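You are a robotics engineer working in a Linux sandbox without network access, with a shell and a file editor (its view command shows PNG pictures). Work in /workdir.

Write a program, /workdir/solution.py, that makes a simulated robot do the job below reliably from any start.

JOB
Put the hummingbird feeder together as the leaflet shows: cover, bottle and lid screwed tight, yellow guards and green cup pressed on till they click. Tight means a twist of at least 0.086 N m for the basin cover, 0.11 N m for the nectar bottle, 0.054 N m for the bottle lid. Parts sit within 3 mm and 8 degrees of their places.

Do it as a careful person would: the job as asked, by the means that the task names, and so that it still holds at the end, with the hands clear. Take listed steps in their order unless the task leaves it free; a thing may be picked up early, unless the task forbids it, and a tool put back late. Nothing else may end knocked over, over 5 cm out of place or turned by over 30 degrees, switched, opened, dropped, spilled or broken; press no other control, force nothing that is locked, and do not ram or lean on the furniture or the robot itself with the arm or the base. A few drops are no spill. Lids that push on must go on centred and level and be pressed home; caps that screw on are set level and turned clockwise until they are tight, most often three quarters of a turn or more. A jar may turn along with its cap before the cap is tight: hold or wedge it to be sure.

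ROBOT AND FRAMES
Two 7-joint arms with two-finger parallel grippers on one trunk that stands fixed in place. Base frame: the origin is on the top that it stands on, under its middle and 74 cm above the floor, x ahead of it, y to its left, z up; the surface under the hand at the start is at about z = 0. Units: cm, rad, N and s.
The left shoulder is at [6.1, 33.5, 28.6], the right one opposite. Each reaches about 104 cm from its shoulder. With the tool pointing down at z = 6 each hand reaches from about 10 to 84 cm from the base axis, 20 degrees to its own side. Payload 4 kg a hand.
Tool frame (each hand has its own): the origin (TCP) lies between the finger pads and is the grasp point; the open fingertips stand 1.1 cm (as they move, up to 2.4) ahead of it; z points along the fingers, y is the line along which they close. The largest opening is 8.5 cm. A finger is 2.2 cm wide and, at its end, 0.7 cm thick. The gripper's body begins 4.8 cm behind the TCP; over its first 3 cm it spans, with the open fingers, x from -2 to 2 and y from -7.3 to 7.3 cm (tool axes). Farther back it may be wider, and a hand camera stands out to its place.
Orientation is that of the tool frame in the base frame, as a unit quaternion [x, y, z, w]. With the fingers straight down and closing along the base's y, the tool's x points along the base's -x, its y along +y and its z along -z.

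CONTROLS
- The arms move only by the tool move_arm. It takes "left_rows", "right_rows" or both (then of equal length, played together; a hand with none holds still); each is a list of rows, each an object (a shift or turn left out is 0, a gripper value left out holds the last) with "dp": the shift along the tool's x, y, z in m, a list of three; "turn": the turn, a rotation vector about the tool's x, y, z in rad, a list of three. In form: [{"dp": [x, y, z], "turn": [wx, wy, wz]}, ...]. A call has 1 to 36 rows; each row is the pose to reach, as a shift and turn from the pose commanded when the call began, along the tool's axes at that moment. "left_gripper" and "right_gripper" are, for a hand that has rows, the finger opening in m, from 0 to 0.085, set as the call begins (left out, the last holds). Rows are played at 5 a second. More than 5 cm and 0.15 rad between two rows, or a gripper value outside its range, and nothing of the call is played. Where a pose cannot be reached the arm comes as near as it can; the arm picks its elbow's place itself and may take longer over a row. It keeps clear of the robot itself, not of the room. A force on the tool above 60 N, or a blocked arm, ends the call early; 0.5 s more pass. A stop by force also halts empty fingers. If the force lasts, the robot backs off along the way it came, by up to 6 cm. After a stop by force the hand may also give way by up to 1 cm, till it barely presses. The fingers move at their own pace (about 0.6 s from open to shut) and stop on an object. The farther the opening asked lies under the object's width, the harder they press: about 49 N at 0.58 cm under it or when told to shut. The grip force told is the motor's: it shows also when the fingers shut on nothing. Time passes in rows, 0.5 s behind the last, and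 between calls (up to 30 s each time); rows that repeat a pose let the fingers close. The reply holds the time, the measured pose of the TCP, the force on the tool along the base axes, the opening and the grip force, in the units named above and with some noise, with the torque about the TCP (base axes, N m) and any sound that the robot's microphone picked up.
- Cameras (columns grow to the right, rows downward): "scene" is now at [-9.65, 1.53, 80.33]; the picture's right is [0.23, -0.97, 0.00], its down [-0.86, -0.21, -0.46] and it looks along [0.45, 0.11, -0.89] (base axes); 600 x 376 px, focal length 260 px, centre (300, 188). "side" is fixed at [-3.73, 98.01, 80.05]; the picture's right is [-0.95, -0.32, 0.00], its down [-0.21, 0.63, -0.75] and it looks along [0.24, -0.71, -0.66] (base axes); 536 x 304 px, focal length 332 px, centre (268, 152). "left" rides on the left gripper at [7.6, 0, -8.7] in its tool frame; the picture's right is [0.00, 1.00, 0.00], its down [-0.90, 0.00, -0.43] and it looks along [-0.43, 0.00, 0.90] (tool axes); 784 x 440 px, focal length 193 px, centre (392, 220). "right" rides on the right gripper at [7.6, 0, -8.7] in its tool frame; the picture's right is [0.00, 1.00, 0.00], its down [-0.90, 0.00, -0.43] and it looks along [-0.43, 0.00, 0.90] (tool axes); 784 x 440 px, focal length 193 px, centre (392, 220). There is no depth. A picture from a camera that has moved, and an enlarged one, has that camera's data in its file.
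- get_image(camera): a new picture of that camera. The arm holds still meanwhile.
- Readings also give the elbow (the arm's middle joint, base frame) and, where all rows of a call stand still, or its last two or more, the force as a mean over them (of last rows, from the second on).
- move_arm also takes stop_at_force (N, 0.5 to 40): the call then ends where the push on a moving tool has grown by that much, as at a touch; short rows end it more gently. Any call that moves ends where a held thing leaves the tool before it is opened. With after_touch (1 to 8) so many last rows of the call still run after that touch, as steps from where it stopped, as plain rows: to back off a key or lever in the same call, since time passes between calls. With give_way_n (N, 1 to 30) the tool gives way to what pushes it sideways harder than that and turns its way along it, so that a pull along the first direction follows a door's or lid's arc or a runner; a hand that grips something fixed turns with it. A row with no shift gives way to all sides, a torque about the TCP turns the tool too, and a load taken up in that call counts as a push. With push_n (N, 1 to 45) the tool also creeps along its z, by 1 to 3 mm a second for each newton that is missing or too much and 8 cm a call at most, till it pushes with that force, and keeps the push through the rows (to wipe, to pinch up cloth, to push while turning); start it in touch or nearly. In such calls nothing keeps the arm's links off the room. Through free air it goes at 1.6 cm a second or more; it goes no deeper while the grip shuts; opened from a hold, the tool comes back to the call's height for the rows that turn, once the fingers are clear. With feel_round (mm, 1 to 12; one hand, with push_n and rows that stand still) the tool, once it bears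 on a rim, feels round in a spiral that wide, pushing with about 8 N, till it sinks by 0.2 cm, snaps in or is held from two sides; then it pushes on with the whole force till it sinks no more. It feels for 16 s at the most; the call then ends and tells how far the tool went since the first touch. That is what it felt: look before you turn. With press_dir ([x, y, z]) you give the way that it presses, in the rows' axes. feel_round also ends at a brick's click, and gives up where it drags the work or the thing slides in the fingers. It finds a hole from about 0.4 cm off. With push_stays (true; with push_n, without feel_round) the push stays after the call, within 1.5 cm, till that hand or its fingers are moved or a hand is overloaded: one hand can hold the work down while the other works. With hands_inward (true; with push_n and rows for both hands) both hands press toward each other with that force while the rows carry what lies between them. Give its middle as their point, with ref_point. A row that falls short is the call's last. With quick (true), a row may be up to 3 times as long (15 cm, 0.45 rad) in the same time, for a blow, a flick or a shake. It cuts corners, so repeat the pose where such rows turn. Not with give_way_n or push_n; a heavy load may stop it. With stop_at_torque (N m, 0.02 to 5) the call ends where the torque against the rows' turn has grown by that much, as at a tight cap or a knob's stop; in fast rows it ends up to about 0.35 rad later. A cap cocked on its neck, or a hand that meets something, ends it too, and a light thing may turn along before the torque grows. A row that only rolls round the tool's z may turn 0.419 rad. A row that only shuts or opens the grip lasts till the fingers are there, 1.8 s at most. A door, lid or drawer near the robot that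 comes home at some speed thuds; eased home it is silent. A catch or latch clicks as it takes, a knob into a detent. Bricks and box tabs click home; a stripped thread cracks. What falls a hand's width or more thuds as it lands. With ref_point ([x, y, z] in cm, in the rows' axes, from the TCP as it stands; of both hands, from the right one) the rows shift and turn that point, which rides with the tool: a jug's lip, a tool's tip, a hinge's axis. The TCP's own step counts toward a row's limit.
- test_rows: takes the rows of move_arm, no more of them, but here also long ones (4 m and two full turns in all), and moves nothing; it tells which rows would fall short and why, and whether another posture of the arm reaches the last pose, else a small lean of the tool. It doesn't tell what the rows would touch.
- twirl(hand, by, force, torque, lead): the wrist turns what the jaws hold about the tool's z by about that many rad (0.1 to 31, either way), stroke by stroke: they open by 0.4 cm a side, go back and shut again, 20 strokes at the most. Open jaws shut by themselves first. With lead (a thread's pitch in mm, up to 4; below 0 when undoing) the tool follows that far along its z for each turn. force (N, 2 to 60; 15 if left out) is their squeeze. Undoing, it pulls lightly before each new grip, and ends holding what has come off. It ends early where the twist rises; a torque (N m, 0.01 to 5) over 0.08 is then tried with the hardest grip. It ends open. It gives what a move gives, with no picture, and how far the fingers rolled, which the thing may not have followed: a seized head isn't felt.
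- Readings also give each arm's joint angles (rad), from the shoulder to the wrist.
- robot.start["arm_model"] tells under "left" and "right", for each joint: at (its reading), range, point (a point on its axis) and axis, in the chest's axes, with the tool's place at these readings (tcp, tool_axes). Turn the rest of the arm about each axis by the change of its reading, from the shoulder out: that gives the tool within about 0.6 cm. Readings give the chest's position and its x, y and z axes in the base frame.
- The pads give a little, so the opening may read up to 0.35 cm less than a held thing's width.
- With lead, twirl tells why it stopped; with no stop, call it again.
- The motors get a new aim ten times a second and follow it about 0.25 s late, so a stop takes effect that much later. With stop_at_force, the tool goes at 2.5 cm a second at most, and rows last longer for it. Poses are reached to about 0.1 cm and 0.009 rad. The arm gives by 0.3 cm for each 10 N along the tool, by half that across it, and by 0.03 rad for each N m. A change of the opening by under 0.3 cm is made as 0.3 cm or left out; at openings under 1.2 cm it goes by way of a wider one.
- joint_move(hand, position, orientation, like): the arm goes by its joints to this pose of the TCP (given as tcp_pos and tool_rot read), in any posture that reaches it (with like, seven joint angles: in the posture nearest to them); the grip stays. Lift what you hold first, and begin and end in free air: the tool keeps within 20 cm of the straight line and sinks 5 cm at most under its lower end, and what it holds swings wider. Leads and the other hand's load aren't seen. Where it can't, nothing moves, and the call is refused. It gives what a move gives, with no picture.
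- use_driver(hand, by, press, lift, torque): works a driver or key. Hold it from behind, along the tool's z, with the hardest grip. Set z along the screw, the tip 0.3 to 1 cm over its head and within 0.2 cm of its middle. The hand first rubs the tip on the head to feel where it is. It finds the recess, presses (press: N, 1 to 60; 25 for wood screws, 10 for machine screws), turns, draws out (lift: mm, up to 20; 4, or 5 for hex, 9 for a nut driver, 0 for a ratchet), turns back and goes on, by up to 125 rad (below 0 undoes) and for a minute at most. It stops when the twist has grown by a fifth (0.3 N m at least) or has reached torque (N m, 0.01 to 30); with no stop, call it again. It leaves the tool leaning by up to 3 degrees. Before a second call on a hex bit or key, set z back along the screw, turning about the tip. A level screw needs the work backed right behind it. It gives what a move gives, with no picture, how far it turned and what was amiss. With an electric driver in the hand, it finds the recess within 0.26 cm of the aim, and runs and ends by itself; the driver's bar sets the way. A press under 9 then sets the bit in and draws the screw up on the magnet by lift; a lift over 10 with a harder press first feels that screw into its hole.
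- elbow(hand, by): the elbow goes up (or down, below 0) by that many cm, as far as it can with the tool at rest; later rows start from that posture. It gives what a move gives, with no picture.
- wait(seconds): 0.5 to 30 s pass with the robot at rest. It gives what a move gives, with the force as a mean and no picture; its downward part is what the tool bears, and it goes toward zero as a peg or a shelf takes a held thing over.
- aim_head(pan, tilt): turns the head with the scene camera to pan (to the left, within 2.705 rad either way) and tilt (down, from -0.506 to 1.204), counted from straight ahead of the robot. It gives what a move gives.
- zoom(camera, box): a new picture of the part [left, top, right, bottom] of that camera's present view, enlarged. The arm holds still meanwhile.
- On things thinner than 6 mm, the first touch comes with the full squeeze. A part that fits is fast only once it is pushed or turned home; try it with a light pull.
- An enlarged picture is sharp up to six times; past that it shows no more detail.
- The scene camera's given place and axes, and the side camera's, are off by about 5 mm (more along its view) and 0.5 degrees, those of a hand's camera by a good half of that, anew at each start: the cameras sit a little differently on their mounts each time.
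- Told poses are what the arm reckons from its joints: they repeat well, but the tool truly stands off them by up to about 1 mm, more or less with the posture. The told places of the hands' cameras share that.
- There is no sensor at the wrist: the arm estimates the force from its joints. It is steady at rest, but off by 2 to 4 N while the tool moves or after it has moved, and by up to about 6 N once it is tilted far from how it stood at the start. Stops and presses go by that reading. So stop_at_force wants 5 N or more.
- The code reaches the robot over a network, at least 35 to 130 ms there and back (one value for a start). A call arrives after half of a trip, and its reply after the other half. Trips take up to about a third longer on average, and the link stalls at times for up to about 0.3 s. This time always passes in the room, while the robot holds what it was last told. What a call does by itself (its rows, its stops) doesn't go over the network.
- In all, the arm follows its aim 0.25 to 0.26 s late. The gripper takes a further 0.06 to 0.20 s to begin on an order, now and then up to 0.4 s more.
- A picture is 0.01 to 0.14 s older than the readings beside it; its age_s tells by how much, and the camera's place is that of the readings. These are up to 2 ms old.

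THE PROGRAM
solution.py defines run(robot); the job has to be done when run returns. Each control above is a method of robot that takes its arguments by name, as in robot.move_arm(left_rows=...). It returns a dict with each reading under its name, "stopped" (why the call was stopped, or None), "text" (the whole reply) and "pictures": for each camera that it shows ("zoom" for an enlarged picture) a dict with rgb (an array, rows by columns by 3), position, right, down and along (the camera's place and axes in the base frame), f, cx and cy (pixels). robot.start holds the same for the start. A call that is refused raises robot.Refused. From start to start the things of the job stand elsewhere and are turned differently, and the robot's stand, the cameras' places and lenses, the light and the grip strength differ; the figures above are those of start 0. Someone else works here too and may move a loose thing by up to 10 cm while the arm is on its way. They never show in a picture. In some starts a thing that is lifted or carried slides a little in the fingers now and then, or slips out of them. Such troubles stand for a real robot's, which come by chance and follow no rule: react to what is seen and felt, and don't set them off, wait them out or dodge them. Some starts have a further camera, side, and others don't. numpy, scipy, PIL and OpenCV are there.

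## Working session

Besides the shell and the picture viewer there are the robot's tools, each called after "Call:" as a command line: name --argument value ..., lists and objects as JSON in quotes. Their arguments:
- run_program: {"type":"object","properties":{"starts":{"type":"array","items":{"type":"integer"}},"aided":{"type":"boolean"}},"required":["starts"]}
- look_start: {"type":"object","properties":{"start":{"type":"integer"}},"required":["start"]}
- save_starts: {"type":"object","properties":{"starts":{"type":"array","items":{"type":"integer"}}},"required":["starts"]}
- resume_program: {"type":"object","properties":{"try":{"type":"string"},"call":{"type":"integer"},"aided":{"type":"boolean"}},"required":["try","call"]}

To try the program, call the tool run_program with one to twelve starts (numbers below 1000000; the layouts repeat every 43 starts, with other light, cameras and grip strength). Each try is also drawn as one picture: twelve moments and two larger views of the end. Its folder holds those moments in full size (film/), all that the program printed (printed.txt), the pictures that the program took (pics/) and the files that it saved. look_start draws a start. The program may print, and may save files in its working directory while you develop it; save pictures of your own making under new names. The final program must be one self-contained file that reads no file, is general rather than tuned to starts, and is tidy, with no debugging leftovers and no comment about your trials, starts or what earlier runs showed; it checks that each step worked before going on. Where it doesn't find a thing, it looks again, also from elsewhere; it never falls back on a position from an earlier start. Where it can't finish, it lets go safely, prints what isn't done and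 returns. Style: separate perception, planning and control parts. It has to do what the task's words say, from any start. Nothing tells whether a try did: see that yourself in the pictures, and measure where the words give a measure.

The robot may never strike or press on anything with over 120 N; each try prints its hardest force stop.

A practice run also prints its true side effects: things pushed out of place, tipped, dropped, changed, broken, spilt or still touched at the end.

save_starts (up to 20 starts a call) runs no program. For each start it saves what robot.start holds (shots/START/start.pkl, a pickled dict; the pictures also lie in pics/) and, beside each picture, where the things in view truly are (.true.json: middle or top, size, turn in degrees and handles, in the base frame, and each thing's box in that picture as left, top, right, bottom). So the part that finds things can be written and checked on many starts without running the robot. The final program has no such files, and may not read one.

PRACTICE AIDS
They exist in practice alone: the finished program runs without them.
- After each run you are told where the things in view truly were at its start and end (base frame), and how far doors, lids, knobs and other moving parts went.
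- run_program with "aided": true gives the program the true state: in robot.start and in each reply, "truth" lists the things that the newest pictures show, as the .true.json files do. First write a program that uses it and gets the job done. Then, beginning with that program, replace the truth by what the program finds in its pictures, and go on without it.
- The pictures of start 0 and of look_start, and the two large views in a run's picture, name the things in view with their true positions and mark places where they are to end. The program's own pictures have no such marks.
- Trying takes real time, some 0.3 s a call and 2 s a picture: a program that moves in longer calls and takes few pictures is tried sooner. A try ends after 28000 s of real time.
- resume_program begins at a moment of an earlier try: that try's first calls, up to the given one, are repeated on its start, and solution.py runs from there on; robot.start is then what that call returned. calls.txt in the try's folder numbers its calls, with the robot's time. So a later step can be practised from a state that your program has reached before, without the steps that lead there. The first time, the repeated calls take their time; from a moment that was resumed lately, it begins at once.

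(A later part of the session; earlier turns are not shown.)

```bash
cd /workdir && cat src/35_*.py src/40_*.py
```

```text
# ======================================================================================
# Perception: what lies where on the table
# ======================================================================================

FAIR_SCORE, GOOD_SCORE, SURE_SCORE = 0.45, 0.62, 0.75
ARM_REACH, WALL_GAP = 112.0, 1.5


class Scene:
    """The things found so far. Those in mounted make up the feeder, basin first."""

    def __init__(self, shoulders):
        self.shoulders = shoulders
        self.things, self.mounted = [], []
        self.held = None
        self.leaflet, self.table = None, None
        self.refuted = []

    def loose(self, kind):
        return [t for t in self.things if t.kind is kind and t not in self.mounted and t is not self.held]

    def fitted(self, kind):
        return [t for t in self.mounted if t.kind is kind]

    def missing(self):
        return [kind for kind in KINDS if sum(t.kind is kind for t in self.things) < kind.count]

    def obstacles(self):
        return [t for t in self.things if t is not self.held]

    def refute(self, thing):
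        """Forgets a thing; the like of it will need more proof at that place."""
        self.things.remove(thing)
        self.refuted.append(thing)

    def find_furniture(self, views):
        """Finds the leaflet and the table, and tells whether it did."""
        if self.leaflet is None:
            self.leaflet = find_leaflet(views, ARM_REACH)
        if self.leaflet is not None:
            for view in views:
                self.hide_leaflet(view)
            self.table = find_table(views, self.leaflet)
        return self.table is not None

    def outside(self, points):
        """How far points lie beyond the table's edges, seen from above."""
        return (np.abs(apply(inverse(self.table), points)[..., :2]) - TABLE_HALVES).max(axis=-1)

    def wall_distance(self, points):
        """A wall may rise just behind each edge of the table but the one that the leaflet faces."""
        if self.table is None:
            return np.full(points.shape[:-1], np.inf)
        x, y, _ = np.moveaxis(apply(inverse(self.table), points), -1, 0)
        return np.minimum(TABLE_HALVES[0] - x, TABLE_HALVES[1] - np.abs(y)) + WALL_GAP

    def leaflet_distance(self, points):
        if self.leaflet is None:
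            return np.full(points.shape[:-1], np.inf)
        x, y, z = np.moveaxis(apply(inverse(self.leaflet), points), -1, 0)
        slope = unit(LEAFLET_RISE)
        profile = np.max([z * slope[0] - x * slope[2], z - LEAFLET_RISE[2], x - LEAFLET_DEPTH], axis=0)
        beside = np.abs(y) - LEAFLET_HALF_WIDTH
        return np.hypot(np.maximum(profile, 0), np.maximum(beside, 0)) + np.minimum(np.maximum(profile, beside), 0)

    def hide_leaflet(self, view):
        if self.leaflet is not None:
            view.hide([np.vstack([LEAFLET_FACE, LEAFLET_FOOT])], self.leaflet, 0.015)

    def update(self, view, middle, radius, wanted=None):
        """Refits the loose things within a circle, and seeks those that are missing or have been moved;
        the wanted one even if little of its place shows. Returns the things that the view bears out."""
        view = view.without(self.mounted + [self.held] * bool(self.held), 0.015)
        borne_out, doubted = [], []
        for thing in [t for kind in KINDS for t in self.loose(kind) if norm((t.middle - middle)[:2]) < radius]:
            again = fit_resting(view, thing.kind, thing.pose, 0.6)
            alone = all(t.kind is not thing.kind or t.floor_distance(again.middle) > 0 for t in borne_out)
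            if alone and again.score > (GOOD_SCORE if thing is wanted else SURE_SCORE):
                thing.pose = again.pose
                borne_out.append(thing)
            elif thing is wanted or view.share_seen(thing) > 0.8:
                doubted.append(thing)
        return borne_out + self.seek(view, middle, radius + 8, doubted)

    def seek(self, view, middle, radius, doubted):
        """Seeks missing things, and doubted ones anew, within a circle. Returns those that it finds."""
        finds = []
        for kind in KINDS:
            if kind not in self.missing() and all(t.kind is not kind for t in doubted):
                continue
            for found in detect(view, kind, middle, radius, lambda spots: self.vacant(kind, spots, doubted)):
                former = min((t for t in doubted if t.kind is kind), default=None,
                             key=lambda t: norm(t.middle - found.middle))
                near = former and norm(former.middle - found.middle) < 3
                if found.score < (GOOD_SCORE if near else SURE_SCORE):
                    continue
                if not self.vacant(kind, found.middle[None], doubted)[0]:
                    continue
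                if near or former and kind not in self.missing():
                    doubted.remove(former)
                    former.move_to(found.pose)
                    finds.append(former)
                elif kind in self.missing():
                    self.things.append(found)
                    finds.append(found)
        return finds

    def survey(self, fresh, older):
        """Takes stock of the loose things anew, the large ones first. What was known and what the fresh
        views suggest is weighed in all views, and the guesses best borne out are kept."""
        known = [t for kind in KINDS for t in self.loose(kind)]
        self.things = [t for t in self.things if t not in known]
        for kinds in [KINDS[:3]] + [(kind,) for kind in KINDS[3:]]:
            if not set(kinds) & set(self.missing()):
                continue
            in_the_way = [t for t in self.things if (t.kind, *kinds) != (BLOCK, SEAL)]
            views = [view.without(in_the_way, 0.004) for view in fresh + older]
            guesses = []
            for kind in [kind for kind in kinds if kind in self.missing()]:
                guesses += [(t, 0.3) for t in known if t.kind is kind]
                for view in views[:len(fresh)]:
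                    found = detect(view, kind, self.table[:3, 3], norm(TABLE_HALVES), lambda s: self.vacant(kind, s))
                    guesses += [(t, 0.0) for t in found if t.score > GOOD_SCORE]
            things = [weigh(views, guess) for guess, _ in guesses]
            for thing, (_, credit) in zip(things, guesses):
                thing.score += credit - 0.6 * sum(t.kind is thing.kind and norm(t.middle - thing.middle) < 2
                                                  for t in self.refuted)
            for thing in sorted(things, key=lambda t: -t.score):
                if thing.score > 0.2 and thing.kind in self.missing() and self.vacant(thing.kind, thing.middle[None], (), 1)[0]:
                    self.things.append(thing)

    def vacant(self, kind, spots, doubted=(), margin=0.0):
        """Whether a part of the kind could lie at the spots, by a margin away from the like of it."""
        free = (self.outside(spots) < 0) & (self.leaflet_distance(spots) > 0)
        for other in self.obstacles():
            if other not in doubted and {kind, other.kind} != {SEAL, BLOCK}:
                free &= other.floor_distance(spots) > margin * (other.kind is kind)
        if kind is SEAL:
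            blocks = [norm((spots - block.place)[:, :2]) < 2.5 for block in self.loose(BLOCK)]
            free &= np.any(blocks, axis=0) == (spots[:, 2] > 1)
        return free

    @property
    def site(self):
        """The feeder's middle, on the table's level."""
        return self.mounted[0].place * (1, 1, 0)

    @property
    def tower(self):
        """The parts that stand on the cover's neck and hide it."""
        return [t for t in self.mounted if t.kind in (BOTTLE, LID, MOAT)]

    def add_to_feeder(self, thing):
        seat = min(self.seats(thing.kind), key=lambda place: norm(place - thing.place))
        thing.pose = standing(seat, yaw_of(thing.pose), thing.kind.seat)
        self.mounted.append(thing)

    def ports(self):
        """The places of the four ports, on the table's level."""
        yaw = yaw_of(self.fitted(COVER)[0].pose)
        return [self.site + PORT_RADIUS * heading(yaw + i * np.pi / 2) for i in range(4)]

    def seats(self, kind):
        """The places on the feeder, on the table's level, that still lack a part of the kind."""
        places = self.ports() if kind.count > 1 else [self.site]
        return [p for p in places if all(norm((t.place - p)[:2]) > 1 for t in self.fitted(kind))]

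    def feeder(self):
        """The foot of the feeder as far as it is put together, as one thing."""
        basin = self.mounted[0]
        if self.fitted(BOTTLE):
            return Thing(CLOSED_BASIN, basin.pose)
        if not self.fitted(COVER):
            return Thing(RINGED_BASIN if self.fitted(RING) else BASIN, basin.pose)
        pose = standing(self.site, yaw_of(self.fitted(COVER)[0].pose))
        rim, neck, ports = ([piece + COVER.seat * UP for piece in pieces] for _, pieces in COVER.layers)
        layers = [("red", rim + [HUB]), ("dark", neck)]
        covered = {kind: [any(norm((t.place - place)[:2]) < 1 for t in self.fitted(kind)) for place in self.ports()]
                   for kind in (FLOWER, GUARD)}
        pegs = [np.maximum(port, (-np.inf, -np.inf, GUARD.seat * flower))
                for port, flower, guard in zip(ports, covered[FLOWER], covered[GUARD]) if not guard]
        guards = repeated(GUARD.pieces[0] + (PORT_RADIUS, 0, GUARD.seat), 4)
        guards = [piece for piece, there in zip(guards, covered[GUARD]) if there]
        layers += [layer for layer in (("shade", pegs), ("yellow", guards)) if layer[1]]
        return Thing(Kind("feeder", layers, COVER.solids, CLOSED_BASIN.blob, period=COVER.period), pose)

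    def track_feeder(self, view, turned=False):
        """Refits the feeder, or seeks it if it has been moved or turned. Tells whether it was found."""
        feeder = self.feeder()
        found = None if turned else fit_resting(view, feeder.kind, feeder.pose, 0.5)
        if turned or found.score < GOOD_SCORE:
            others = [fit_any_turn(view, feeder.kind, feeder.place, 0, 0, yaw_of(feeder.pose))] + [found] * (not turned)
            if others[0].score < GOOD_SCORE:
                others += detect(view, feeder.kind, feeder.place, 14, lambda s: self.outside(s) < 0, yaw_of(feeder.pose))
            found = best_of(others)
        if found.score < FAIR_SCORE:
            return False
        before = feeder.pose
        feeder.move_to(found.pose)
        self.carry_feeder(feeder.pose @ inverse(before))
        return True

    def track_top(self, view):
        """Refits the feeder by its topmost part, the bottle or the lid. Tells whether that shows."""
        top = self.mounted[-1]
        found = fit_resting(view, BOTTLE_MOUTH if top.kind is BOTTLE else top.kind, top.pose, 0.6)
        if found.score > FAIR_SCORE:
            self.carry_feeder(shift(*found.place - top.place))
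        return found.score > FAIR_SCORE

    def carry_feeder(self, motion):
        for thing in self.mounted:
            thing.pose = motion @ thing.pose

    def track_ring(self, view):
        """Refits the perch ring round the basin. Tells by how much it has turned, or None if it doesn't show."""
        ring = self.fitted(RING)[0]
        others = [t for t in self.mounted if t.kind not in (BASIN, RING, FLOWER, GUARD)]
        view = view.without(others + [Thing(BASIN, self.mounted[0].pose)], 0.004)
        found = fit_any_turn(view, RING, ring.place, 0, RING.seat)
        if found.score < 0.3:
            return None
        before = yaw_of(ring.pose)
        ring.move_to(found.pose)
        return wrap(yaw_of(ring.pose) - before)


# ======================================================================================
# Planning: arm kinematics
# ======================================================================================

LINK_RADIUS = 5.0


def spin(axis, angles):
    """Rotation matrices about one axis for a vector of angles."""
    k = np.cross(np.eye(3), axis)
    return np.eye(3) + np.sin(angles)[:, None, None] * k + (1 - np.cos(angles))[:, None, None] * (k @ k)


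class Kinematics:
    """Forward and inverse kinematics of one arm, for many postures at once."""

    def __init__(self, model, chest):
        self.limits = np.array(model["range"])
        self.axes, self.points = np.zeros((7, 3)), np.zeros((7, 3))
        undo = chest
        for i, reading in enumerate(model["at"]):
            self.axes[i] = unit(undo[:3, :3] @ model["axis"][i])
            self.points[i] = apply(undo, np.array([model["point"][i]]))[0]
            undo = shift(*self.points[i]) @ turn(*(-reading * self.axes[i])) @ shift(*-self.points[i]) @ undo
        tool = shift(*model["tcp"])
        tool[:3, :3] = Rotation.from_matrix(np.transpose(model["tool_axes"])).as_matrix()
        self.tool = undo @ tool
        self.signs = np.sign(self.axes.sum(axis=1))
        self.shoulder = np.append(self.points[0, :2], self.points[1, 2])
        self.upper, self.fore, self.hand = np.diff([*self.points[[1, 3, 5], 2], self.tool[2, 3]])

    def forward(self, q):
        """Tool poses, and the points and axes of the joints, for postures q (n x 7)."""
        q = np.atleast_2d(q)
        rot, move = np.tile(np.eye(3), (len(q), 1, 1)), np.zeros((len(q), 3))
        points, axes = [], []
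        for i in range(7):
            points.append(rot @ self.points[i] + move)
            axes.append(rot @ self.axes[i])
            rot = rot @ spin(self.axes[i], q[:, i])
            move = points[-1] - rot @ self.points[i]
        carried = np.tile(np.eye(4), (len(q), 1, 1))
        carried[:, :3, :3], carried[:, :3, 3] = rot, move
        return carried @ self.tool, np.stack(points, 1), np.stack(axes, 1)

    def seed(self, poses, swivel):
        """Closed-form postures of an arm without link offsets; swivel is the third joint."""
        y, z = np.eye(3)[1:]
        wrist = poses[:, :3, 3] - self.hand * poses[:, :3, 2] - self.shoulder
        cosine = (norm(wrist) ** 2 - self.upper ** 2 - self.fore ** 2) / (2 * self.upper * self.fore)
        q4 = np.arccos(np.clip(cosine, -0.95, 0.985))
        q3 = np.broadcast_to(swivel, q4.shape)
        out = self.fore * np.sin(q4)
        side = np.clip(out * np.sin(q3) / np.maximum(norm(wrist[:, :2]), 1e-6), -1, 1)
        q1 = azimuth(wrist) - np.arcsin(side)
        q2 = (np.arctan2(norm(wrist[:, :2]) * np.sqrt(1 - side ** 2), wrist[:, 2])
              - np.arctan2(out * np.cos(q3), self.upper + self.fore * np.cos(q4)))
        forearm = spin(z, q1) @ spin(y, q2) @ spin(z, q3) @ spin(y, q4)
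        rest = np.swapaxes(forearm, 1, 2) @ poses[:, :3, :3] @ self.tool[:3, :3].T
        q5 = azimuth(rest[:, :, 2])
        bend = np.where(np.abs(q5) > 0.6 * np.pi, -1, 1)
        q5 = np.where(bend < 0, wrap(q5 + np.pi), q5)
        q6 = bend * np.arccos(np.clip(rest[:, 2, 2], -1, 1))
        q7 = azimuth((np.swapaxes(spin(z, q5) @ spin(y, q6), 1, 2) @ rest)[:, :, 0])
        return wrap(np.stack([q1, q2, q3, q4, q5, q6, q7], 1) * self.signs)

    def refine(self, q, poses, rounds=5):
        """Postures near q that reach the poses with the third joint kept, and whether they do."""
        q = np.array(q, float)
        for left in range(rounds, -1, -1):
            tools, points, axes = self.forward(q)
            slew = rotation_vector(poses[:, :3, :3] @ np.swapaxes(tools[:, :3, :3], 1, 2))
            error = np.hstack([poses[:, :3, 3] - tools[:, :3, 3], 30 * slew])
            if not left:
                return q, norm(error) < 0.15
            jac = np.concatenate([np.cross(axes, tools[:, None, :3, 3] - points), 30 * axes], 2)
            jac[:, 2] = 0
            step = jac @ np.linalg.solve(np.swapaxes(jac, 1, 2) @ jac + 0.3 * np.eye(6), error[..., None])
            q += np.clip(step[..., 0], -0.3, 0.3)

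    def capsules(self, q):
        """(End, end, radius) of the arm's base, upper arm, forearm, wrist and hand."""
        tool, joints, _ = self.forward(q)
        palm = tool[0, :3, 3] - 8 * tool[0, :3, 2]
        chain = [self.shoulder * (1, 1, 0), self.shoulder, joints[0, 3], joints[0, 5], palm]
        return [(a, b, LINK_RADIUS) for a, b in zip(chain, chain[1:])] + [(palm, palm, 10.0)]

    def roll_room(self, q, way):
        """How far the last joint can roll the tool about its z, forward (1) or back (-1)."""
        way = way * self.signs[6] * np.sign(self.tool[2, 2])
        return self.limits[6, 1] - 0.2 - way * np.asarray(q)[..., 6]

    def slack(self, q):
        """How far the postures are from the nearest joint limit."""
        return np.minimum(q - self.limits[:, 0], self.limits[:, 1] - q).min(axis=-1)
```

```bash
cd /workdir && cat src/45_*.py
```

```text
# ======================================================================================
# Planning: grasps, places and routes
# ======================================================================================

# The trunk as capsules: foot, plate, pole and head.
TRUNK = [((0, 0, 0), (0, 0, 2), 5.0), ((-9, 0, 9.5), (4.5, 0, 9.5), 3.6), ((0, 0, 11), (-15, 0, 70), 1.8),
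         ((-14, 0, 78), (-14, 0, 81), 8.0)]
# Joint angles, signs aside, with which an arm stands folded above its base, and its turn inward.
PARK = np.array([0.0, 0.05, 0.0, 0.4, 0.0, 1.95, 0.0])
PARK_TURN = {"left": 0.0, "right": 0.75}
SWIVELS = (0.0, -0.6, 0.6)
LOOK_GAP = 1.5
LEANS = np.radians([0, 15, -15, 30, -30, 45, -45, 55, -55, 65, -65])


@dataclass
class Move:
    """A way to take a thing. The grasp is the tool's pose in the thing's frame; goal is the
    pose in which to set it down, or None if it can go straight onto the feeder."""
    hand: str
    grasp: np.ndarray
    cost: float
    goal: np.ndarray = None


@dataclass
class Fitting:
    """How a part goes onto the feeder; heights are those of its underside.

    rim: where it first meets the feeder. landing: how low it gets once it has found its way.
    aside: how far it is held back and to one side, so that the camera sees past it.
    feel: how widely it may feel round for its way, in mm. thread: the turn that screws it home.
    press: the opening with which the fingertips press it till it clicks, and the height of that face on it.
    """
    rim: float
    landing: float
    aside: tuple
    feel: float = 0.0
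    thread: float = 0.0
    press: tuple = ()

    def lookout(self, tools):
        """The poses from which to look at the seat, for tool poses over it at the table's level."""
        return shift(z=self.rim + LOOK_GAP) @ tools @ shift(-self.aside[0], self.aside[1])


FITTINGS = {
    RING: Fitting(3.45, 1.6, (7, 0)),
    COVER: Fitting(3.45, 2.97, (9, 0), feel=3, thread=2 * np.pi),
    FLOWER: Fitting(5.4, 3.8, (2.2, 0), feel=4),
    GUARD: Fitting(5.4, 4.7, (1.5, 0), feel=2, press=(0.0, 1.4)),
    SEAL: Fitting(5.5, 3.8, (4, 0)),
    BOTTLE: Fitting(5.5, 5.0, (12, 0), feel=2, thread=4 * np.pi),
    LID: Fitting(16.7, 16.1, (6, 0), thread=2 * np.pi),
    MOAT: Fitting(18.2, 17.3, (4, 8), press=(3.9, 3.6)),
}


def over_seat(seat, grasp, yaw):
    """The upright tool pose that has the held thing's origin at the seat."""
    tool = pointing_down(seat, yaw)
    return tool @ shift(*-inverse(grasp)[:3, 3])


def opening_for(kind):
    """The opening with which the fingers pass over a part."""
    return 4.9 if kind is SEAL else kind.grip[2] + float(np.clip(0.3 * kind.grip[2], 0.85, 1.4))


def grasp_pose(point, floor, width, yaw, lean):
    """The tool pose whose pads hold the point and stay above the floor."""
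    height, sine, cosine = point[2] - floor, abs(np.sin(lean)), np.cos(lean)
    aside = min(PAD_HALF_WIDTH, (height + 0.4 * sine) / (sine + cosine)) if lean else PAD_HALF_WIDTH
    depth = min((height - (aside - 0.2) * sine) / cosine, 1.9)
    pose = pointing_down(point, yaw, lean)
    return pose @ shift(x=-np.sign(lean) * (PAD_HALF_WIDTH - aside), z=depth - tip_reach(width))


def upright_grasps(thing, scene):
    kind = thing.kind
    radius, height, width, floor = kind.grip
    yaws = np.arange(24) * np.pi / 12
    if kind is FLOWER:
        yaws = yaws[::4]
    elif kind is RING:
        yaws = yaws[np.abs(wrap(yaws, np.pi / 2)) > 0.4]
    yaws = yaws + yaw_of(thing.pose)
    if kind is SEAL and thing.place[2] > 1 and scene.loose(BLOCK):
        yaws = yaw_of(scene.loose(BLOCK)[0].pose) + np.array([-0.5, 0.5]) * np.pi
    return [grasp_pose(thing.place + height * UP + radius * heading(yaw + side * np.pi / 2),
                       max(thing.place[2] + floor, 0.1), width, yaw, lean)
            for yaw in yaws for side in ((-1, 1) if radius else (1,)) for lean in LEANS]


def lying_grasps(thing):
    """The fingers close across the axis; round a thick part they may also be rolled to one side."""
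    kind, axis = thing.kind, thing.pose[:3, 2]
    _, height, width, _ = kind.grip
    tools = []
    for station in (9.7, 8.2, 6.3) if kind is BOTTLE else (min(height, kind.height / 2),):
        point = thing.place + station * axis
        for roll in (0.0, -0.3, 0.3) if width > 4 else (0.0,):
            floor = max(point[2] - kind.radius, 0) + 0.15 + (opening_for(kind) / 2 + 0.9) * abs(roll)
            rolled = shift(*point) @ turn(*roll * axis) @ shift(*-point)
            tools += [rolled @ grasp_pose(point, floor, width, azimuth(axis) + yaw, lean)
                      for yaw in (0, np.pi) for lean in LEANS]
    return tools


def grasps(thing, scene):
    """All ways to hold a thing, as tool poses."""
    return np.array(upright_grasps(thing, scene) if thing.upright else lying_grasps(thing))


def lean_of(tools):
    return np.arccos(np.clip(-tools[..., 2, 2], -1, 1))


def backed_off(tools, rise):
    """Tool poses raised along the way by which they are approached."""
    way = UP - tools[..., :3, 2]
    raised = tools.copy()
    raised[..., :3, 3] += rise * way / way[..., 2:]
    return raised


def hover_height(thing):
    """How far above its grasp the hand waits for a last look at a thing."""
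    return 6.0 if thing.upright else 7.0


class Planner:
    """Chooses among poses by reach and by room. It reads the arms' postures but moves nothing."""

    def __init__(self, scene, arms):
        self.scene, self.arms = scene, arms
        self.parked = {hand: arms[hand].kinematics.capsules(self.park_posture(hand)) for hand in HANDS}

    def park_posture(self, hand):
        return self.arms[hand].kinematics.signs * (PARK + np.eye(7)[0] * PARK_TURN[hand])

    def gaps(self, hand, q, opening, load=None, target=None):
        """For each posture, the least room around the arm.

        load: points of what the hand holds, in the tool frame.
        target: the thing that it takes or sets down, so that fingers and load may be on the table.
        """
        kinematics = self.arms[hand].kinematics
        tools, joints, _ = kinematics.forward(q)
        front = finger_spheres(opening)
        if load is not None:
            front = np.vstack([front, np.pad(load, ((0, 0), (0, 1)))])
        local = np.vstack([front, hand_spheres(opening)])
        along = np.linspace(0, 1, 6)[:, None]
        links = [joints[:, None, a] * (1 - along) + joints[:, None, b] * along for a, b in ((1, 3), (3, 5))]
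        centres = np.concatenate([apply(tools, local[:, :3]), links[0][:, 2:], links[1][:, 1:]], axis=1)
        radii = np.append(local[:, 3], np.full(9, LINK_RADIUS))
        is_front = np.arange(len(radii)) < len(front)

        room = np.minimum(self.scene.leaflet_distance(centres) - 1.5, self.scene.wall_distance(centres))
        for a, b, radius in TRUNK + self.parked[HANDS[hand == "left"]]:
            room = np.minimum(room, segment_distance(centres, np.array(a), np.array(b)) - radius - 0.8)
        base = segment_distance(centres[:, :len(local)], kinematics.shoulder * (1, 1, 0), kinematics.shoulder + 8 * UP)
        room[:, :len(local)] = np.minimum(room[:, :len(local)], base - LINK_RADIUS - 0.8)
        on_table = is_front & (centres[..., 2] - radii > -0.15) & (target is not None)
        room = np.minimum(room, np.where(on_table, np.inf, centres[..., 2]))
        for thing in self.scene.obstacles():
            near = norm(centres - thing.middle) - radii < thing.kind.radius + thing.kind.height / 2 + 4
            near &= ~(is_front & (thing is target or target is not None and {thing.kind, target.kind} == {SEAL, BLOCK}))
            room[near] = np.minimum(room[near], thing.distance(centres[near]))
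        return (room - radii).min(axis=1)

    def assess(self, hand, stages, opening, load=None, target=None, least=0.15):
        """Postures and costs for candidates that each pass through several tool poses.

        stages: stacks of poses, one for each stage; the postures are those of the first.
        """
        kinematics = self.arms[hand].kinematics
        postures, costs = np.zeros((len(stages[0]), 7)), np.full(len(stages[0]), np.inf)
        for swivel in SWIVELS:
            wrist = stages[0][:, :3, 3] - kinematics.hand * stages[0][:, :3, 2] - kinematics.shoulder
            chosen = np.flatnonzero((costs > 3 * abs(swivel)) & (np.abs(norm(wrist) - 48) < 27))
            if not len(chosen):
                continue
            q, first, cost = kinematics.seed(stages[0][chosen], swivel), None, np.zeros(len(chosen))
            for poses in stages:
                q, reached = kinematics.refine(q, poses[chosen])
                room, slack = self.gaps(hand, q, opening, load, target), kinematics.slack(q)
                strain = 0.8 * np.maximum(2.5 - room, 0) + 5 * np.maximum(0.3 - slack, 0)
                strain += 4 * np.maximum(0.35 - np.abs(q[:, 5]), 0)
                for bump in self.arms[hand].bumps:
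                    strain += 30 * np.maximum(0.4 - np.abs(q - bump)[:, :4].max(axis=1), 0)
                cost = np.maximum(cost, np.where(reached & (slack > 0.07) & (room > least), strain, np.inf))
                first = q if first is None else first
            better = cost + 3 * abs(swivel) < costs[chosen]
            postures[chosen[better]], costs[chosen[better]] = first[better], cost[better] + 3 * abs(swivel)
        return postures, costs

    def effort(self, hand, postures):
        """A small cost for how far the joints have to go."""
        return 0.35 * np.abs(postures - self.arms[hand].joints).max(axis=-1)

    def takes(self, thing, hands, upright_tool=False):
        """The feasible ways to take a thing, best first."""
        tools = grasps(thing, self.scene)
        if upright_tool:
            tools = tools[lean_of(tools) < 0.01]
        moves = []
        for hand in hands:
            stages = [backed_off(tools, share * hover_height(thing)) for share in (1, 0.4, 0)]
            postures, costs = self.assess(hand, stages, opening_for(thing.kind), target=thing)
            costs += self.effort(hand, postures) + 1.5 * lean_of(tools) + 8 * np.abs(tools[:, 2, 1])
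            moves += [Move(hand, inverse(thing.pose) @ tools[i], costs[i]) for i in np.flatnonzero(np.isfinite(costs))]
        return sorted(moves, key=lambda move: move.cost)

    def floor_room(self, spots, ignored):
        """The distance from spots on the table to the nearest thing, and to the nearest fixture."""
        things = [t.floor_distance(spots) for t in self.scene.obstacles() if t not in ignored]
        fixtures = [norm((spots - s)[:, :2]) - LINK_RADIUS for s in self.scene.shoulders]
        fixtures += [norm(spots) - 7.5, self.scene.leaflet_distance(spots)]
        return np.min(things, axis=0), np.min(fixtures, axis=0)

    def spots(self, inset):
        spots = level_grid(np.arange(-100, 100, 2.0), 0).reshape(-1, 3)
        return spots[self.scene.outside(spots) < -inset]

    def reach(self, hand, spots):
        return norm((spots - self.arms[hand].kinematics.shoulder)[..., :2])

    def sites(self, basin):
        """Places at which to build the feeder, the basin's own first, and their costs."""
        spots = np.vstack([basin.place * (1, 1, 0), self.spots(14)])
        moved = np.arange(len(spots)) > 0
        room, fixed_room = self.floor_room(spots, [basin] + self.scene.loose(RING))
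        works = {hand: np.abs(self.reach(hand, spots) - 46.5) < 16.5 for hand in HANDS}
        cost = 1.5 * moved + 0.8 * np.maximum(12 - room, 0) + 0.4 * np.maximum(15 - fixed_room, 0)
        cost += 0.01 * norm(spots - basin.place)
        for thing in self.scene.things:
            if thing.kind not in (BASIN, BLOCK, BOTTLE, MOAT):
                handy = np.any([works[hand] & (abs(self.reach(hand, thing.place) - 48) < 22 + thing.kind.grip[0])
                                for hand in HANDS], axis=0)
                cost += (3.0 if thing.kind is SEAL else 1.0) * ~handy
        fits = (room > 9.3) & (fixed_room > 11.5) & (works["left"] | works["right"]) & (spots[:, 0] > 5)
        fits &= ~moved | (self.floor_room(spots, [basin])[0] > 8)
        return spots, np.where(fits, cost, np.inf)

    @property
    def site_hands(self):
        """The hands that can work on the feeder."""
        if not self.scene.mounted:
            return HANDS
        off = {hand: abs(self.reach(hand, self.scene.site) - 46.5) for hand in HANDS}
        return [hand for hand in HANDS if off[hand] <= max(18, min(off.values()))]

    def clear_basin(self, basin):
        """A move that brings the basin to a better site, or None."""
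        spots, costs = self.sites(basin)
        takes, better = self.takes(basin, HANDS, upright_tool=True), costs < costs[0]
        moves = [move for hand in HANDS for take in [take for take in takes if take.hand == hand][:2]
                 for move in self.set_downs(basin, take, np.eye(4), spots[better], 2 * costs[better])[:1]]
        return min(moves, key=lambda move: move.cost, default=None)

    def set_downs(self, thing, move, attitude, spots=None, spot_costs=0.0, most=300):
        """Moves that set a thing down in an attitude, turned any way, at handy spots; best first."""
        kind, kinematics = thing.kind, self.arms[move.hand].kinematics
        lying = tilt_of(attitude) > 0.3
        if spots is None:
            extent = np.hypot(kind.radius, kind.height / 2) if lying else kind.radius
            spots = self.spots(extent + 6)
            room = np.minimum(*self.floor_room(spots, [thing])) - extent
            if lying:
                handy = np.min([np.abs(self.reach(hand, spots) - 48) for hand in HANDS], axis=0) - 8
            else:
                handy = np.min([np.abs(self.reach(hand, spots) - 47) for hand in self.site_hands], axis=0) - 17
            spot_costs = 0.6 * np.maximum(6 - room, 0) + np.maximum(handy, 0) + 0.02 * norm(spots - thing.middle)
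            spots, spot_costs = spots[room > 1.2], spot_costs[room > 1.2]
        centred = shift(*-(attitude[:3, 2] * kind.height / 2 + attitude[:3, 3]) * (1, 1, 0)) @ attitude
        goals = np.array([turn(z=yaw) @ centred for yaw in np.arange(12) * np.pi / 6])[None].repeat(len(spots), 0)
        goals[..., :3, 3] += spots[:, None]
        costs = (np.zeros((12, len(spots))) + spot_costs).T.ravel()
        goals = goals.reshape(-1, 4, 4)
        tools = goals @ move.grasp
        wrist = tools[:, :3, 3] - kinematics.hand * tools[:, :3, 2]
        usable = (self.reach(move.hand, wrist) > 24) & (norm(wrist - kinematics.shoulder) < 70)
        usable = np.flatnonzero(usable & (self.scene.wall_distance(wrist) > LINK_RADIUS))
        chosen = usable[np.argsort(costs[usable], kind="stable")[:2 * most]]
        chosen = chosen[::max(1, len(chosen) // most)]
        if not len(chosen):
            return []
        stages = [backed_off(tools[chosen], rise) for rise in (5, 0)]
        _, strain = self.assess(move.hand, stages, opening_for(kind), target=thing)
        total = move.cost + strain + costs[chosen] + 1.5 * lean_of(tools[chosen])
        return [Move(move.hand, move.grasp, total[i], goals[chosen[i]])
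                for i in np.argsort(total) if np.isfinite(total[i])]

    def shifts(self, thing, stand_up):
        """Moves that stand a thing up, or that set it down elsewhere as it lies; best first."""
        takes = self.takes(thing, HANDS)
        attitude = np.eye(4) if stand_up or thing.upright else thing.pose
        if stand_up:
            takes = sorted((move for move in takes if lean_of(move.grasp) < np.radians(76)),
                           key=lambda move: move.cost + 3 * lean_of(move.grasp) - 0.4 * move.grasp[2, 3])
        moves = []
        for hand in HANDS:
            for move in [move for move in takes if move.hand == hand][:3]:
                moves += self.set_downs(thing, move, attitude)[:1 if stand_up else 4]
        return sorted(moves, key=lambda move: move.cost + stand_up * (2 * lean_of(move.grasp) - 0.4 * move.grasp[2, 3]))

    def next_move(self, thing, depth=3):
        """The first move of the shortest chain that ends with the thing upright under an upright
        tool of a hand that works at the site, or None."""
        for steps in range(depth):
            move = self.chain(thing, steps)
            if move:
                return move
        return None

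    def chain(self, thing, steps):
        if not steps:
            return next(iter(self.takes(thing, self.site_hands, upright_tool=True)), None) if thing.upright else None
        now = thing.pose
        for move in self.shifts(thing, stand_up=not thing.upright and steps == 1)[:6]:
            thing.pose = move.goal
            leads_on = self.chain(thing, steps - 1)
            thing.pose = now
            if leads_on:
                return move
        return None

    def posture_for(self, hand, pose, opening, load=None):
        """The best posture for a tool pose, or None."""
        postures, costs = self.assess(hand, [pose[None]], opening, load, least=-0.3)
        return postures[0] if np.isfinite(costs[0]) else None

    def viewpoint(self, place):
        """The hand and the tool's pose from which a camera best looks down on a place."""
        poses = np.array([pointing_down(place + rise * UP, yaw) @ shift(x=-6) for rise in (10, 18, 28)
                          for yaw in np.arange(12) * np.pi / 6])
        best = []
        for hand in HANDS:
            postures, costs = self.assess(hand, [poses], FULL_OPENING)
            costs += self.effort(hand, postures) + 0.1 * poses[:, 2, 3]
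            best.append((costs.min(), hand, poses[np.argmin(costs)]))
        return min(best, key=lambda choice: choice[0])[1:]

    def delivery(self, hand, thing, grasp, seats, fitting, opening):
        """The tool's pose with the thing over one of the seats, at the table's level, or None."""
        kind, kinematics = thing.kind, self.arms[hand].kinematics
        middle = self.scene.site
        tools, extra = [], []
        for seat in seats:
            yaws = np.arange(24) * np.pi / 12
            if kind.count > 1:
                yaws = azimuth(middle - seat) + np.array([0, -0.3, 0.3, np.pi, np.pi - 0.3, np.pi + 0.3])
            elif kind is SEAL:
                yaws = azimuth(self.scene.ports()[0] - middle) + (np.arange(4) + 0.5) * np.pi / 2
            tools += [over_seat(seat, grasp, yaw) for yaw in yaws]
            extra += [0.6 * (1 - heading(yaw) @ unit((middle - seat) * (1, 1, 0))) * (kind.count > 1) for yaw in yaws]
        tools = np.array(tools)
        stages = [fitting.lookout(tools), shift(z=fitting.rim + LOOK_GAP) @ tools]
        postures, costs = self.assess(hand, stages, opening, apply(inverse(grasp), kind.surface))
        seated, reached = kinematics.refine(postures, shift(z=kind.seat) @ tools)
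        costs += np.where(reached & (kinematics.slack(seated) > 0.07), 0, np.inf) + extra + self.effort(hand, postures)
        if fitting.thread:
            costs += 1.5 * np.maximum(3.8 - kinematics.roll_room(seated, 1), 0)
            costs += 1.5 * np.maximum(0.8 - kinematics.roll_room(seated, -1), 0)
        return tools[np.argmin(costs)] if np.isfinite(costs.min()) else None

    def route(self, hand, goal, opening, load=None):
        """Postures by which an arm gets from where it is to the goal posture, or None."""
        kinematics, start = self.arms[hand].kinematics, self.arms[hand].joints
        ends = np.array([start, goal])
        room = self.gaps(hand, ends, opening, load)
        tools = kinematics.forward(ends)[0]
        inward = unit((kinematics.shoulder - tools[:, :3, 3]) * (1, 1, 0))
        options = [[]]
        for rise, back in ((3, 0), (7, 0), (13, 0), (22, 0), (7, 10), (15, 10), (25, 15), (35, 10)):
            raised = tools.copy()
            raised[:, :3, 3] += rise * UP + back * inward
            vias, reached = kinematics.refine(ends, raised, rounds=8)
            vias = list(vias[reached & (kinematics.slack(vias) > 0.03)])
            options += [[via] for via in vias] + [vias] * (len(vias) == 2)
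        park = self.park_posture(hand)
        options += [vias[:1] + [np.append(start[0], park[1:]), np.append(goal[0], park[1:])] + vias[1:]
                    for vias in options if len(vias) == 2]
        for vias in options:
            corners = [start, *vias, goal]
            path = np.vstack([np.linspace(a, b, 3 + int(np.abs(b - a).max() / 0.04))
                              for a, b in zip(corners, corners[1:])])
            from_ends = np.abs(path[:, None] - ends).max(axis=2)
            needed = np.minimum(2.0, (room - 0.25 + 4 * from_ends).min(axis=1))
            if np.all(self.gaps(hand, path, opening, load) > needed):
                return corners[1:]
        return None
```

```bash
cd /workdir && cat src/50_*.py src/55_*.py
```

```text
# ======================================================================================
# Control: the link to the robot, the arms and the cameras
# ======================================================================================

class Trouble(Exception):
    """A step did not work out."""


class Refusal(Trouble):
    """The robot would not do what it was asked."""


class Link:
    """Calls the robot, and keeps its latest readings and a count of the clicks that it heard."""

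    def __init__(self, robot):
        self.robot, self.readings = robot, dict(robot.start)
        self.clicks = 0

    def call(self, control, **arguments):
        try:
            reply = getattr(self.robot, control)(**arguments)
        except self.robot.Refused as refusal:
            raise Refusal(f"{control} was refused: {refusal}") from refusal
        self.readings.update(reply)
        self.clicks += any(line.startswith("heard") and ("snap" in line or "click" in line)
                           for line in reply["text"].splitlines())
        return reply


class Arm:
    """The motions of one arm."""

    def __init__(self, link, hand):
        self.link, self.hand = link, hand
        self.kinematics = Kinematics(link.readings["arm_model"][hand], shift(*link.readings["chest position"]))
        self.bumps = []

    def reading(self, name):
        return np.array(self.link.readings[f"{self.hand}_{name}"], float)

    @property
    def pose(self):
        pose = shift(*self.reading("tcp_pos"))
        pose[:3, :3] = Rotation.from_quat(self.reading("tool_rot")).as_matrix()
        return pose

    @property
    def joints(self):
        return self.reading("joint angles")

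    @property
    def opening(self):
        return float(self.reading("grip_width"))

    def step_to(self, pose):
        """The shift and the turn from the tool to a pose, along the tool's axes."""
        way = inverse(self.pose) @ pose
        return np.append(way[:3, 3], rotation_vector(way))

    def rows(self, steps):
        return {f"{self.hand}_rows": [{"dp": (step[:3] / 100).tolist(), "turn": step[3:].tolist()} for step in steps]}

    def aim(self, posture, pose):
        return {"hand": self.hand, "position": pose[:3, 3].tolist(), "like": posture.tolist(),
                "orientation": Rotation.from_matrix(pose[:3, :3]).as_quat().tolist()}

    def move(self, control, **arguments):
        """Makes a move and tells whether it was stopped. An arm that meets the room goes back."""
        posture, pose = self.joints, self.pose
        reply = self.link.call(control, **arguments)
        if "leant on" in reply["text"] or "outside" in (reply["stopped"] or ""):
            self.bumps.append(self.joints)
            if control == "joint_move":
                self.link.call(control, **self.aim(posture, pose))
            else:
                self.link.call(control, **self.rows(np.outer(np.arange(1, 25) / 24, self.step_to(pose))))
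            raise Trouble(f"the {self.hand} arm met something")
        return bool(reply["stopped"])

    def play(self, steps, opening=None, **options):
        """Plays rows of (shift, turn) and tells whether they were stopped."""
        if opening is not None:
            options[f"{self.hand}_gripper"] = float(np.clip(opening, 0, FULL_OPENING)) / 100
        return self.move("move_arm", **self.rows(steps), **options)

    def stay(self, rows, **options):
        return self.play(np.zeros((rows, 6)), **options)

    def glide(self, pose, pace=2.5, **options):
        """Goes straight to a pose, by about pace a row."""
        step = self.step_to(pose)
        rows = min(36, 1 + int(max(norm(step[:3]) / pace, norm(step[3:]) / 0.13)))
        return self.play(np.outer(np.arange(1, rows + 1) / rows, step), **options)

    def feel_to(self, pose, pace=0.4, force=8.0):
        """Goes straight toward a pose until it touches something, and tells how far it fell short.
        The force reading is coarse, so a touch counts only if it repeats."""
        short = np.inf
        for _ in range(4):
            stopped = self.glide(pose, pace, stop_at_force=force)
            before, short = short, norm(self.step_to(pose)[:3])
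            if not stopped or before - short < 0.15:
                break
        return short

    def settle(self, pose, lead):
        """Brings the point at lead ahead of the TCP finely into place. The joints stick a little,
        so each correction comes with a dwindling wobble."""
        self.glide(pose, 1.0)
        for attempt in range(10):
            step = self.step_to(pose)
            if norm((step[:3] + np.cross(step[3:], lead * UP))[:2]) < 0.035 + 0.003 * attempt * np.sqrt(lead):
                return
            wobble = [0.06 * (4 - i) * heading(2.1 * i + attempt) for i in range(5)]
            self.play(step / 2 + np.pad(wobble, ((0, 0), (0, 3))))

    def roll(self, angle, pace, pause=0, **options):
        rows = 1 + int(abs(angle) / pace)
        angles = np.append(np.zeros(pause), np.arange(1, rows + 1) / rows * angle)
        return self.play(np.outer(angles, np.eye(6)[5]), **options)

    def swing(self, posture, pose=None):
        """Goes by the joints to a posture, or to a pose near it; in halves if the robot finds no way."""
        try:
            self.move("joint_move", **self.aim(posture, self.kinematics.forward(posture)[0][0] if pose is None else pose))
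        except Refusal:
            if np.abs(posture - self.joints).max() < 0.4:
                raise
            self.swing((self.joints + posture) / 2)
            self.swing(posture, pose)

    def grip(self, opening):
        if abs(opening - self.opening) > 0.3:
            self.stay(2 + int(abs(opening - self.opening) / 1.5), opening=opening)

    def ease_off(self):
        self.stay(3, push_n=3)


class Eyes:
    """Takes pictures, and makes views of them in which the robot and the leaflet are in the way."""

    def __init__(self, link, arms, scene):
        self.link, self.arms, self.scene = link, arms, scene
        pictures = link.readings["pictures"]
        self.sizes = {camera: np.array(pictures[camera]["rgb"].shape[1::-1])
                      for camera in ("scene", *HANDS, "side") if camera in pictures}
        self.lenses = {hand: View(pictures[hand]).moved(inverse(arms[hand].pose)) for hand in HANDS}
        self.mounts = {}

    def zoom(self, camera, low, high):
        frame = [int(value) for value in (*low, *high)]
        return self.link.call("zoom", camera=camera, box=frame)["pictures"]["zoom"]

    def zoom_on(self, hand, points):
        """A picture from a hand that frames some points, given in the tool frame."""
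        size, pixels = self.sizes[hand], self.lenses[hand].project(points)
        low = np.clip(pixels.min(axis=0), 0, size - 60)
        return self.zoom(hand, low, np.clip(pixels.max(axis=0), low + 60, size))

    def calibrate(self, hand):
        """Learns from its view of the open fingers where on the hand the camera really sits."""
        arm = self.arms[hand]
        if hand in self.mounts:
            return
        opening = arm.opening
        arm.grip(FULL_OPENING)
        view = View(self.zoom_on(hand, np.vstack(pad_linings(FULL_OPENING + 1.5)) * (2, 1, 1)))
        offset = fit_pads(view, arm.pose, arm.opening)
        if offset is not None:
            self.mounts[hand] = apply(inverse(arm.pose), view.place)[0] - offset
        arm.grip(opening)

    def view_of(self, camera, picture):
        view, robot = View(picture), list(TRUNK[:3])
        for hand, arm in self.arms.items():
            robot += arm.kinematics.capsules(arm.joints)[:1 if hand == camera else None]
            if hand == camera:
                view.place = apply(arm.pose, self.mounts.get(hand, self.lenses[hand].place))[0]
                view.hide(gripper_pieces(arm.opening), arm.pose, 0.003 if hand in self.mounts else 0.03)
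        view.hide([capsule_piece(*capsule) for capsule in robot])
        self.scene.hide_leaflet(view)
        return view

    def frame(self, hand, points):
        """A close view of some points."""
        return self.view_of(hand, self.zoom_on(hand, apply(inverse(self.arms[hand].pose), points)))

    def look(self, hand, middle, radius, height=3.0):
        """A close view of an upright cylinder of space."""
        return self.frame(hand, lathe((radius, 0), (radius, height), at=middle, sides=12))

    def glance(self, camera):
        return self.view_of(camera, self.link.call("get_image", camera=camera)["pictures"][camera])

    def panorama(self, camera, whole):
        """The table as far as a camera's whole view shows it, pieced together from four enlarged pictures."""
        points = apply(self.scene.table, level_grid(np.linspace(-1, 1, 41), 0).reshape(-1, 3) * (*TABLE_HALVES, 0))
        pixels = whole.project(points[whole.depth(points) > 1])
        pixels = pixels[whole.shows(pixels)]
        if len(pixels) < 20:
            return whole
        low = np.maximum(pixels.min(axis=0) - 8, 0).astype(int)
        half = (np.minimum(pixels.max(axis=0) + 8, self.sizes[camera]).astype(int) - low) // 2
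        tiles = [self.zoom(camera, low + half * at, low + half * at + half) for at in np.ndindex(2, 2)]
        centres = np.array([(tile["cx"], tile["cy"]) for tile in tiles])
        corners, size = np.int32(np.rint(centres[0] - centres)), self.sizes[camera]
        rgb = np.zeros((*(corners[-1] + size)[::-1], 3), np.float32)
        for tile, (x, y) in zip(tiles, corners):
            middle = whole.centre + (size / 2 - (tile["cx"], tile["cy"])) * whole.focal / tile["f"]
            part = cv2.getRectSubPix(whole.rgb, tuple(np.int32(size * whole.focal / tile["f"])), tuple(middle))
            rgb[y:y + size[1], x:x + size[0]] = tile["rgb"] * part.mean(axis=(0, 1)) / tile["rgb"].mean(axis=(0, 1))
        return self.view_of(camera, {**tiles[0], "rgb": rgb})


# ======================================================================================
# Control: finding, taking, carrying and setting down
# ======================================================================================

HEAD_AIMS = ((0.0, 1.1), (0.5, 1.0), (-0.5, 1.0))


class Handler:
    """Moves things about, one hand at a time; the other arm stays parked."""

    def __init__(self, link):
        self.link = link
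        self.arms = {hand: Arm(link, hand) for hand in HANDS}
        self.scene = Scene([arm.kinematics.shoulder for arm in self.arms.values()])
        self.eyes = Eyes(link, self.arms, self.scene)
        self.planner = Planner(self.scene, self.arms)
        self.arm = self.arms[HANDS[0]]
        self.grasp, self.width = None, None
        self.overviews = [self.eyes.view_of(camera, link.readings["pictures"][camera]) for camera in self.eyes.sizes]

    @property
    def load(self):
        return apply(inverse(self.grasp), self.scene.held.kind.surface) if self.scene.held else None

    def follow(self, arm, posture, pose=None):
        route = self.planner.route(arm.hand, posture, arm.opening, self.load)
        if route is None:
            raise Trouble(f"the {arm.hand} arm has no clear way")
        for via in route[:-1]:
            arm.swing(via)
        arm.swing(posture, pose)

    def park(self, *hands):
        for hand in hands:
            posture = self.planner.park_posture(hand)
            if np.abs(self.arms[hand].joints - posture).max() > 0.3:
                self.follow(self.arms[hand], posture)

    def use(self, hand):
        self.park(*[other for other in HANDS if other != hand])
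        self.arm = self.arms[hand]

    def travel(self, pose):
        arm = self.arm
        step = arm.step_to(pose)
        if norm(step[:3]) < 2.5 and norm(step[3:]) < 0.3:
            arm.glide(pose)
        else:
            posture = self.planner.posture_for(arm.hand, pose, arm.opening, self.load)
            if posture is None:
                raise Trouble(f"the {arm.hand} arm has no room at its goal")
            self.follow(arm, posture, pose)
        self.check_hold()
        if norm(arm.step_to(pose)[:3]) > 1:
            raise Trouble(f"the {arm.hand} arm was held up")

    def outlooks(self):
        """Moves the cameras to one place after another, and names those that then see the table anew."""
        self.park(*HANDS)
        middle = 0.0 if self.scene.table is None else azimuth(self.scene.table[:3, 3] + (10, 0, 0))
        for number, (pan, tilt) in enumerate(HEAD_AIMS):
            self.link.call("aim_head", pan=float(middle + pan), tilt=tilt)
            yield ["scene"] if number else list(self.eyes.sizes)
        for hand in HANDS:
            for bearing in np.radians([-70, -35, 0, 35, 70]):
                place = self.arms[hand].kinematics.shoulder * (1, 1, 0) + 36 * heading(bearing) + 32 * UP
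                pose = pointing_down(place, bearing)
                if self.scene.table is not None and self.planner.posture_for(hand, pose, FULL_OPENING) is not None:
                    self.use(hand)
                    self.travel(pose)
                    yield [hand, "scene"]

    def search(self):
        """Takes stock of the table, from more and more places until nothing is missing."""
        scene, views = self.scene, []
        for cameras in self.outlooks():
            wholes = [self.eyes.glance(camera) for camera in cameras]
            if self.overviews is not None:
                self.overviews += wholes
                if not scene.find_furniture(self.overviews):
                    continue
                self.overviews = None
            fresh = [self.eyes.panorama(*pair) for pair in zip(cameras, wholes)]
            scene.survey(fresh, views)
            views = (views + fresh)[-6:]
            if not scene.missing():
                break
        if scene.table is None:
            raise Trouble("the table and the leaflet don't show")

    def confirm(self, thing):
        """Looks at a thing from where the hand is, and around it if it has gone."""
        for radius in (thing.kind.radius + thing.kind.height / 2 + 6, 25):
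            view = self.eyes.look(self.arm.hand, thing.middle * (1, 1, 0), radius)
            if thing in self.scene.update(view, thing.middle, radius, thing):
                return
        self.scene.refute(thing)
        raise Trouble(f"the {thing.kind.name} is not where it was")

    def visit(self, thing):
        """Takes a close look at a thing."""
        hand, pose = self.planner.viewpoint(thing.middle)
        self.use(hand)
        self.travel(pose)
        self.eyes.calibrate(hand)
        self.confirm(thing)

    def take(self, thing, choose):
        """Takes a thing by the move that choose plans, and returns that move."""
        seen = False
        for _ in range(7):
            move = choose()
            if move is None:
                return None
            self.use(move.hand)
            hover = backed_off(thing.pose @ move.grasp, hover_height(thing))
            step = self.arm.step_to(hover)
            if seen and norm(step[:3]) < 2.2 and norm(step[3:]) < 0.3:
                self.close_on(thing, move.grasp)
                return move
            self.arm.grip(opening_for(thing.kind))
            self.travel(hover)
            self.eyes.calibrate(move.hand)
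            self.confirm(thing)
            seen = True
        raise Trouble(f"the {thing.kind.name} doesn't stay in place")

    def close_on(self, thing, grasp):
        arm, kind, tool = self.arm, thing.kind, thing.pose @ grasp
        hover = backed_off(tool, hover_height(thing))
        arm.glide(hover)
        arm.feel_to(backed_off(tool, 1.6), 0.5, 12)
        if arm.feel_to(tool, 0.4, 10) > 0.35:
            arm.glide(hover)
            raise Trouble(f"the fingers met something on the way to the {kind.name}")
        self.squeeze(kind)
        if abs(arm.opening - kind.grip[2]) > 0.35:
            arm.grip(opening_for(kind))
            arm.glide(hover)
            raise Trouble(f"the fingers missed the {kind.name}")
        across = 0.0 if kind.grip[0] else (inverse(arm.pose) @ thing.pose @ shift(z=kind.grip[1]))[1, 3]
        self.grasp = inverse(thing.pose) @ arm.pose @ shift(y=across)
        self.scene.held, self.width = thing, arm.opening
        arm.glide(hover, 1.2)
        self.check_hold()

    def squeeze(self, kind):
        """Shuts the fingers as hard as they go, or just enough on the soft seal."""
        self.arm.stay(6, opening=kind.grip[2] - (0.0 if kind is SEAL else 0.9))

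    def check_hold(self):
        thing = self.scene.held
        if thing:
            thing.pose = self.arm.pose @ inverse(self.grasp)
            if self.arm.opening < self.width - 0.35:
                self.lose()

    def lose(self):
        thing, self.scene.held = self.scene.held, None
        self.scene.things.remove(thing)
        self.arm.grip(opening_for(thing.kind))
        self.scene.update(self.eyes.look(self.arm.hand, thing.middle * (1, 1, 0), 25), thing.middle, 25)
        raise Trouble(f"the {thing.kind.name} slipped out of the fingers")

    def check_grasp(self, view):
        """Refits the held thing between the fingers; tells whether it shows there and hasn't slid."""
        thing, tool = self.scene.held, self.arm.pose
        firm, loose = (fit_held(view, thing.kind, tool, self.grasp, self.arm.opening, slide) for slide in (0.06, 1.0))
        slid = (loose.middle - firm.middle) @ tool[:3, 2] > 0.33 and loose.score > firm.score - 0.03
        found = loose if slid else firm
        if found.score > FAIR_SCORE:
            thing.pose, self.grasp = found.pose, inverse(found.pose) @ tool
        return found.score > FAIR_SCORE and not slid

    def let_go(self, rise):
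        """Opens the fingers and draws them off the held thing."""
        thing, self.scene.held = self.scene.held, None
        thing.pose = self.arm.pose @ inverse(self.grasp)
        self.arm.grip(4.5 if thing.kind is SEAL else opening_for(thing.kind))
        self.arm.glide(backed_off(self.arm.pose, rise), 1.2)

    def set_down(self, goal):
        """Sets the held thing down on the table in the goal pose."""
        arm, thing = self.arm, self.scene.held
        self.travel(backed_off(goal @ self.grasp, 5))
        view = self.eyes.look(arm.hand, goal[:3, 3], thing.kind.radius + 9, thing.kind.height + 5)
        self.check_grasp(view)
        self.scene.update(view, goal[:3, 3], 14)
        tool = goal @ self.grasp
        arm.glide(shift(z=4) @ tool)
        if arm.feel_to(shift(z=-0.2) @ tool) > 1.2:
            arm.glide(shift(z=5) @ tool)
            raise Trouble(f"something is in the way of the {thing.kind.name}")
        self.let_go(hover_height(thing) + 1)
        thing.pose = goal
        self.confirm(thing)

    def put_away(self):
        """Sets down what the hand still holds, at a free spot."""
        thing = self.scene.held
        attitude = np.eye(4) if thing.upright else shift(z=thing.kind.rests[0][1] - thing.place[2]) @ thing.pose
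        moves = self.planner.set_downs(thing, Move(self.arm.hand, self.grasp, 0.0), attitude)
        if not moves:
            raise Trouble(f"there is no room to put the {thing.kind.name} down")
        self.set_down(moves[0].goal)

    def fetch(self, thing):
        """Gets a thing upright into a hand that works on the feeder."""
        for _ in range(6):
            move = self.take(thing, lambda: self.planner.next_move(thing))
            if move is None:
                break
            if move.goal is None:
                return
            self.set_down(move.goal)
        self.scene.refute(thing)
        raise Trouble(f"the {thing.kind.name} can't be brought to the feeder")
```

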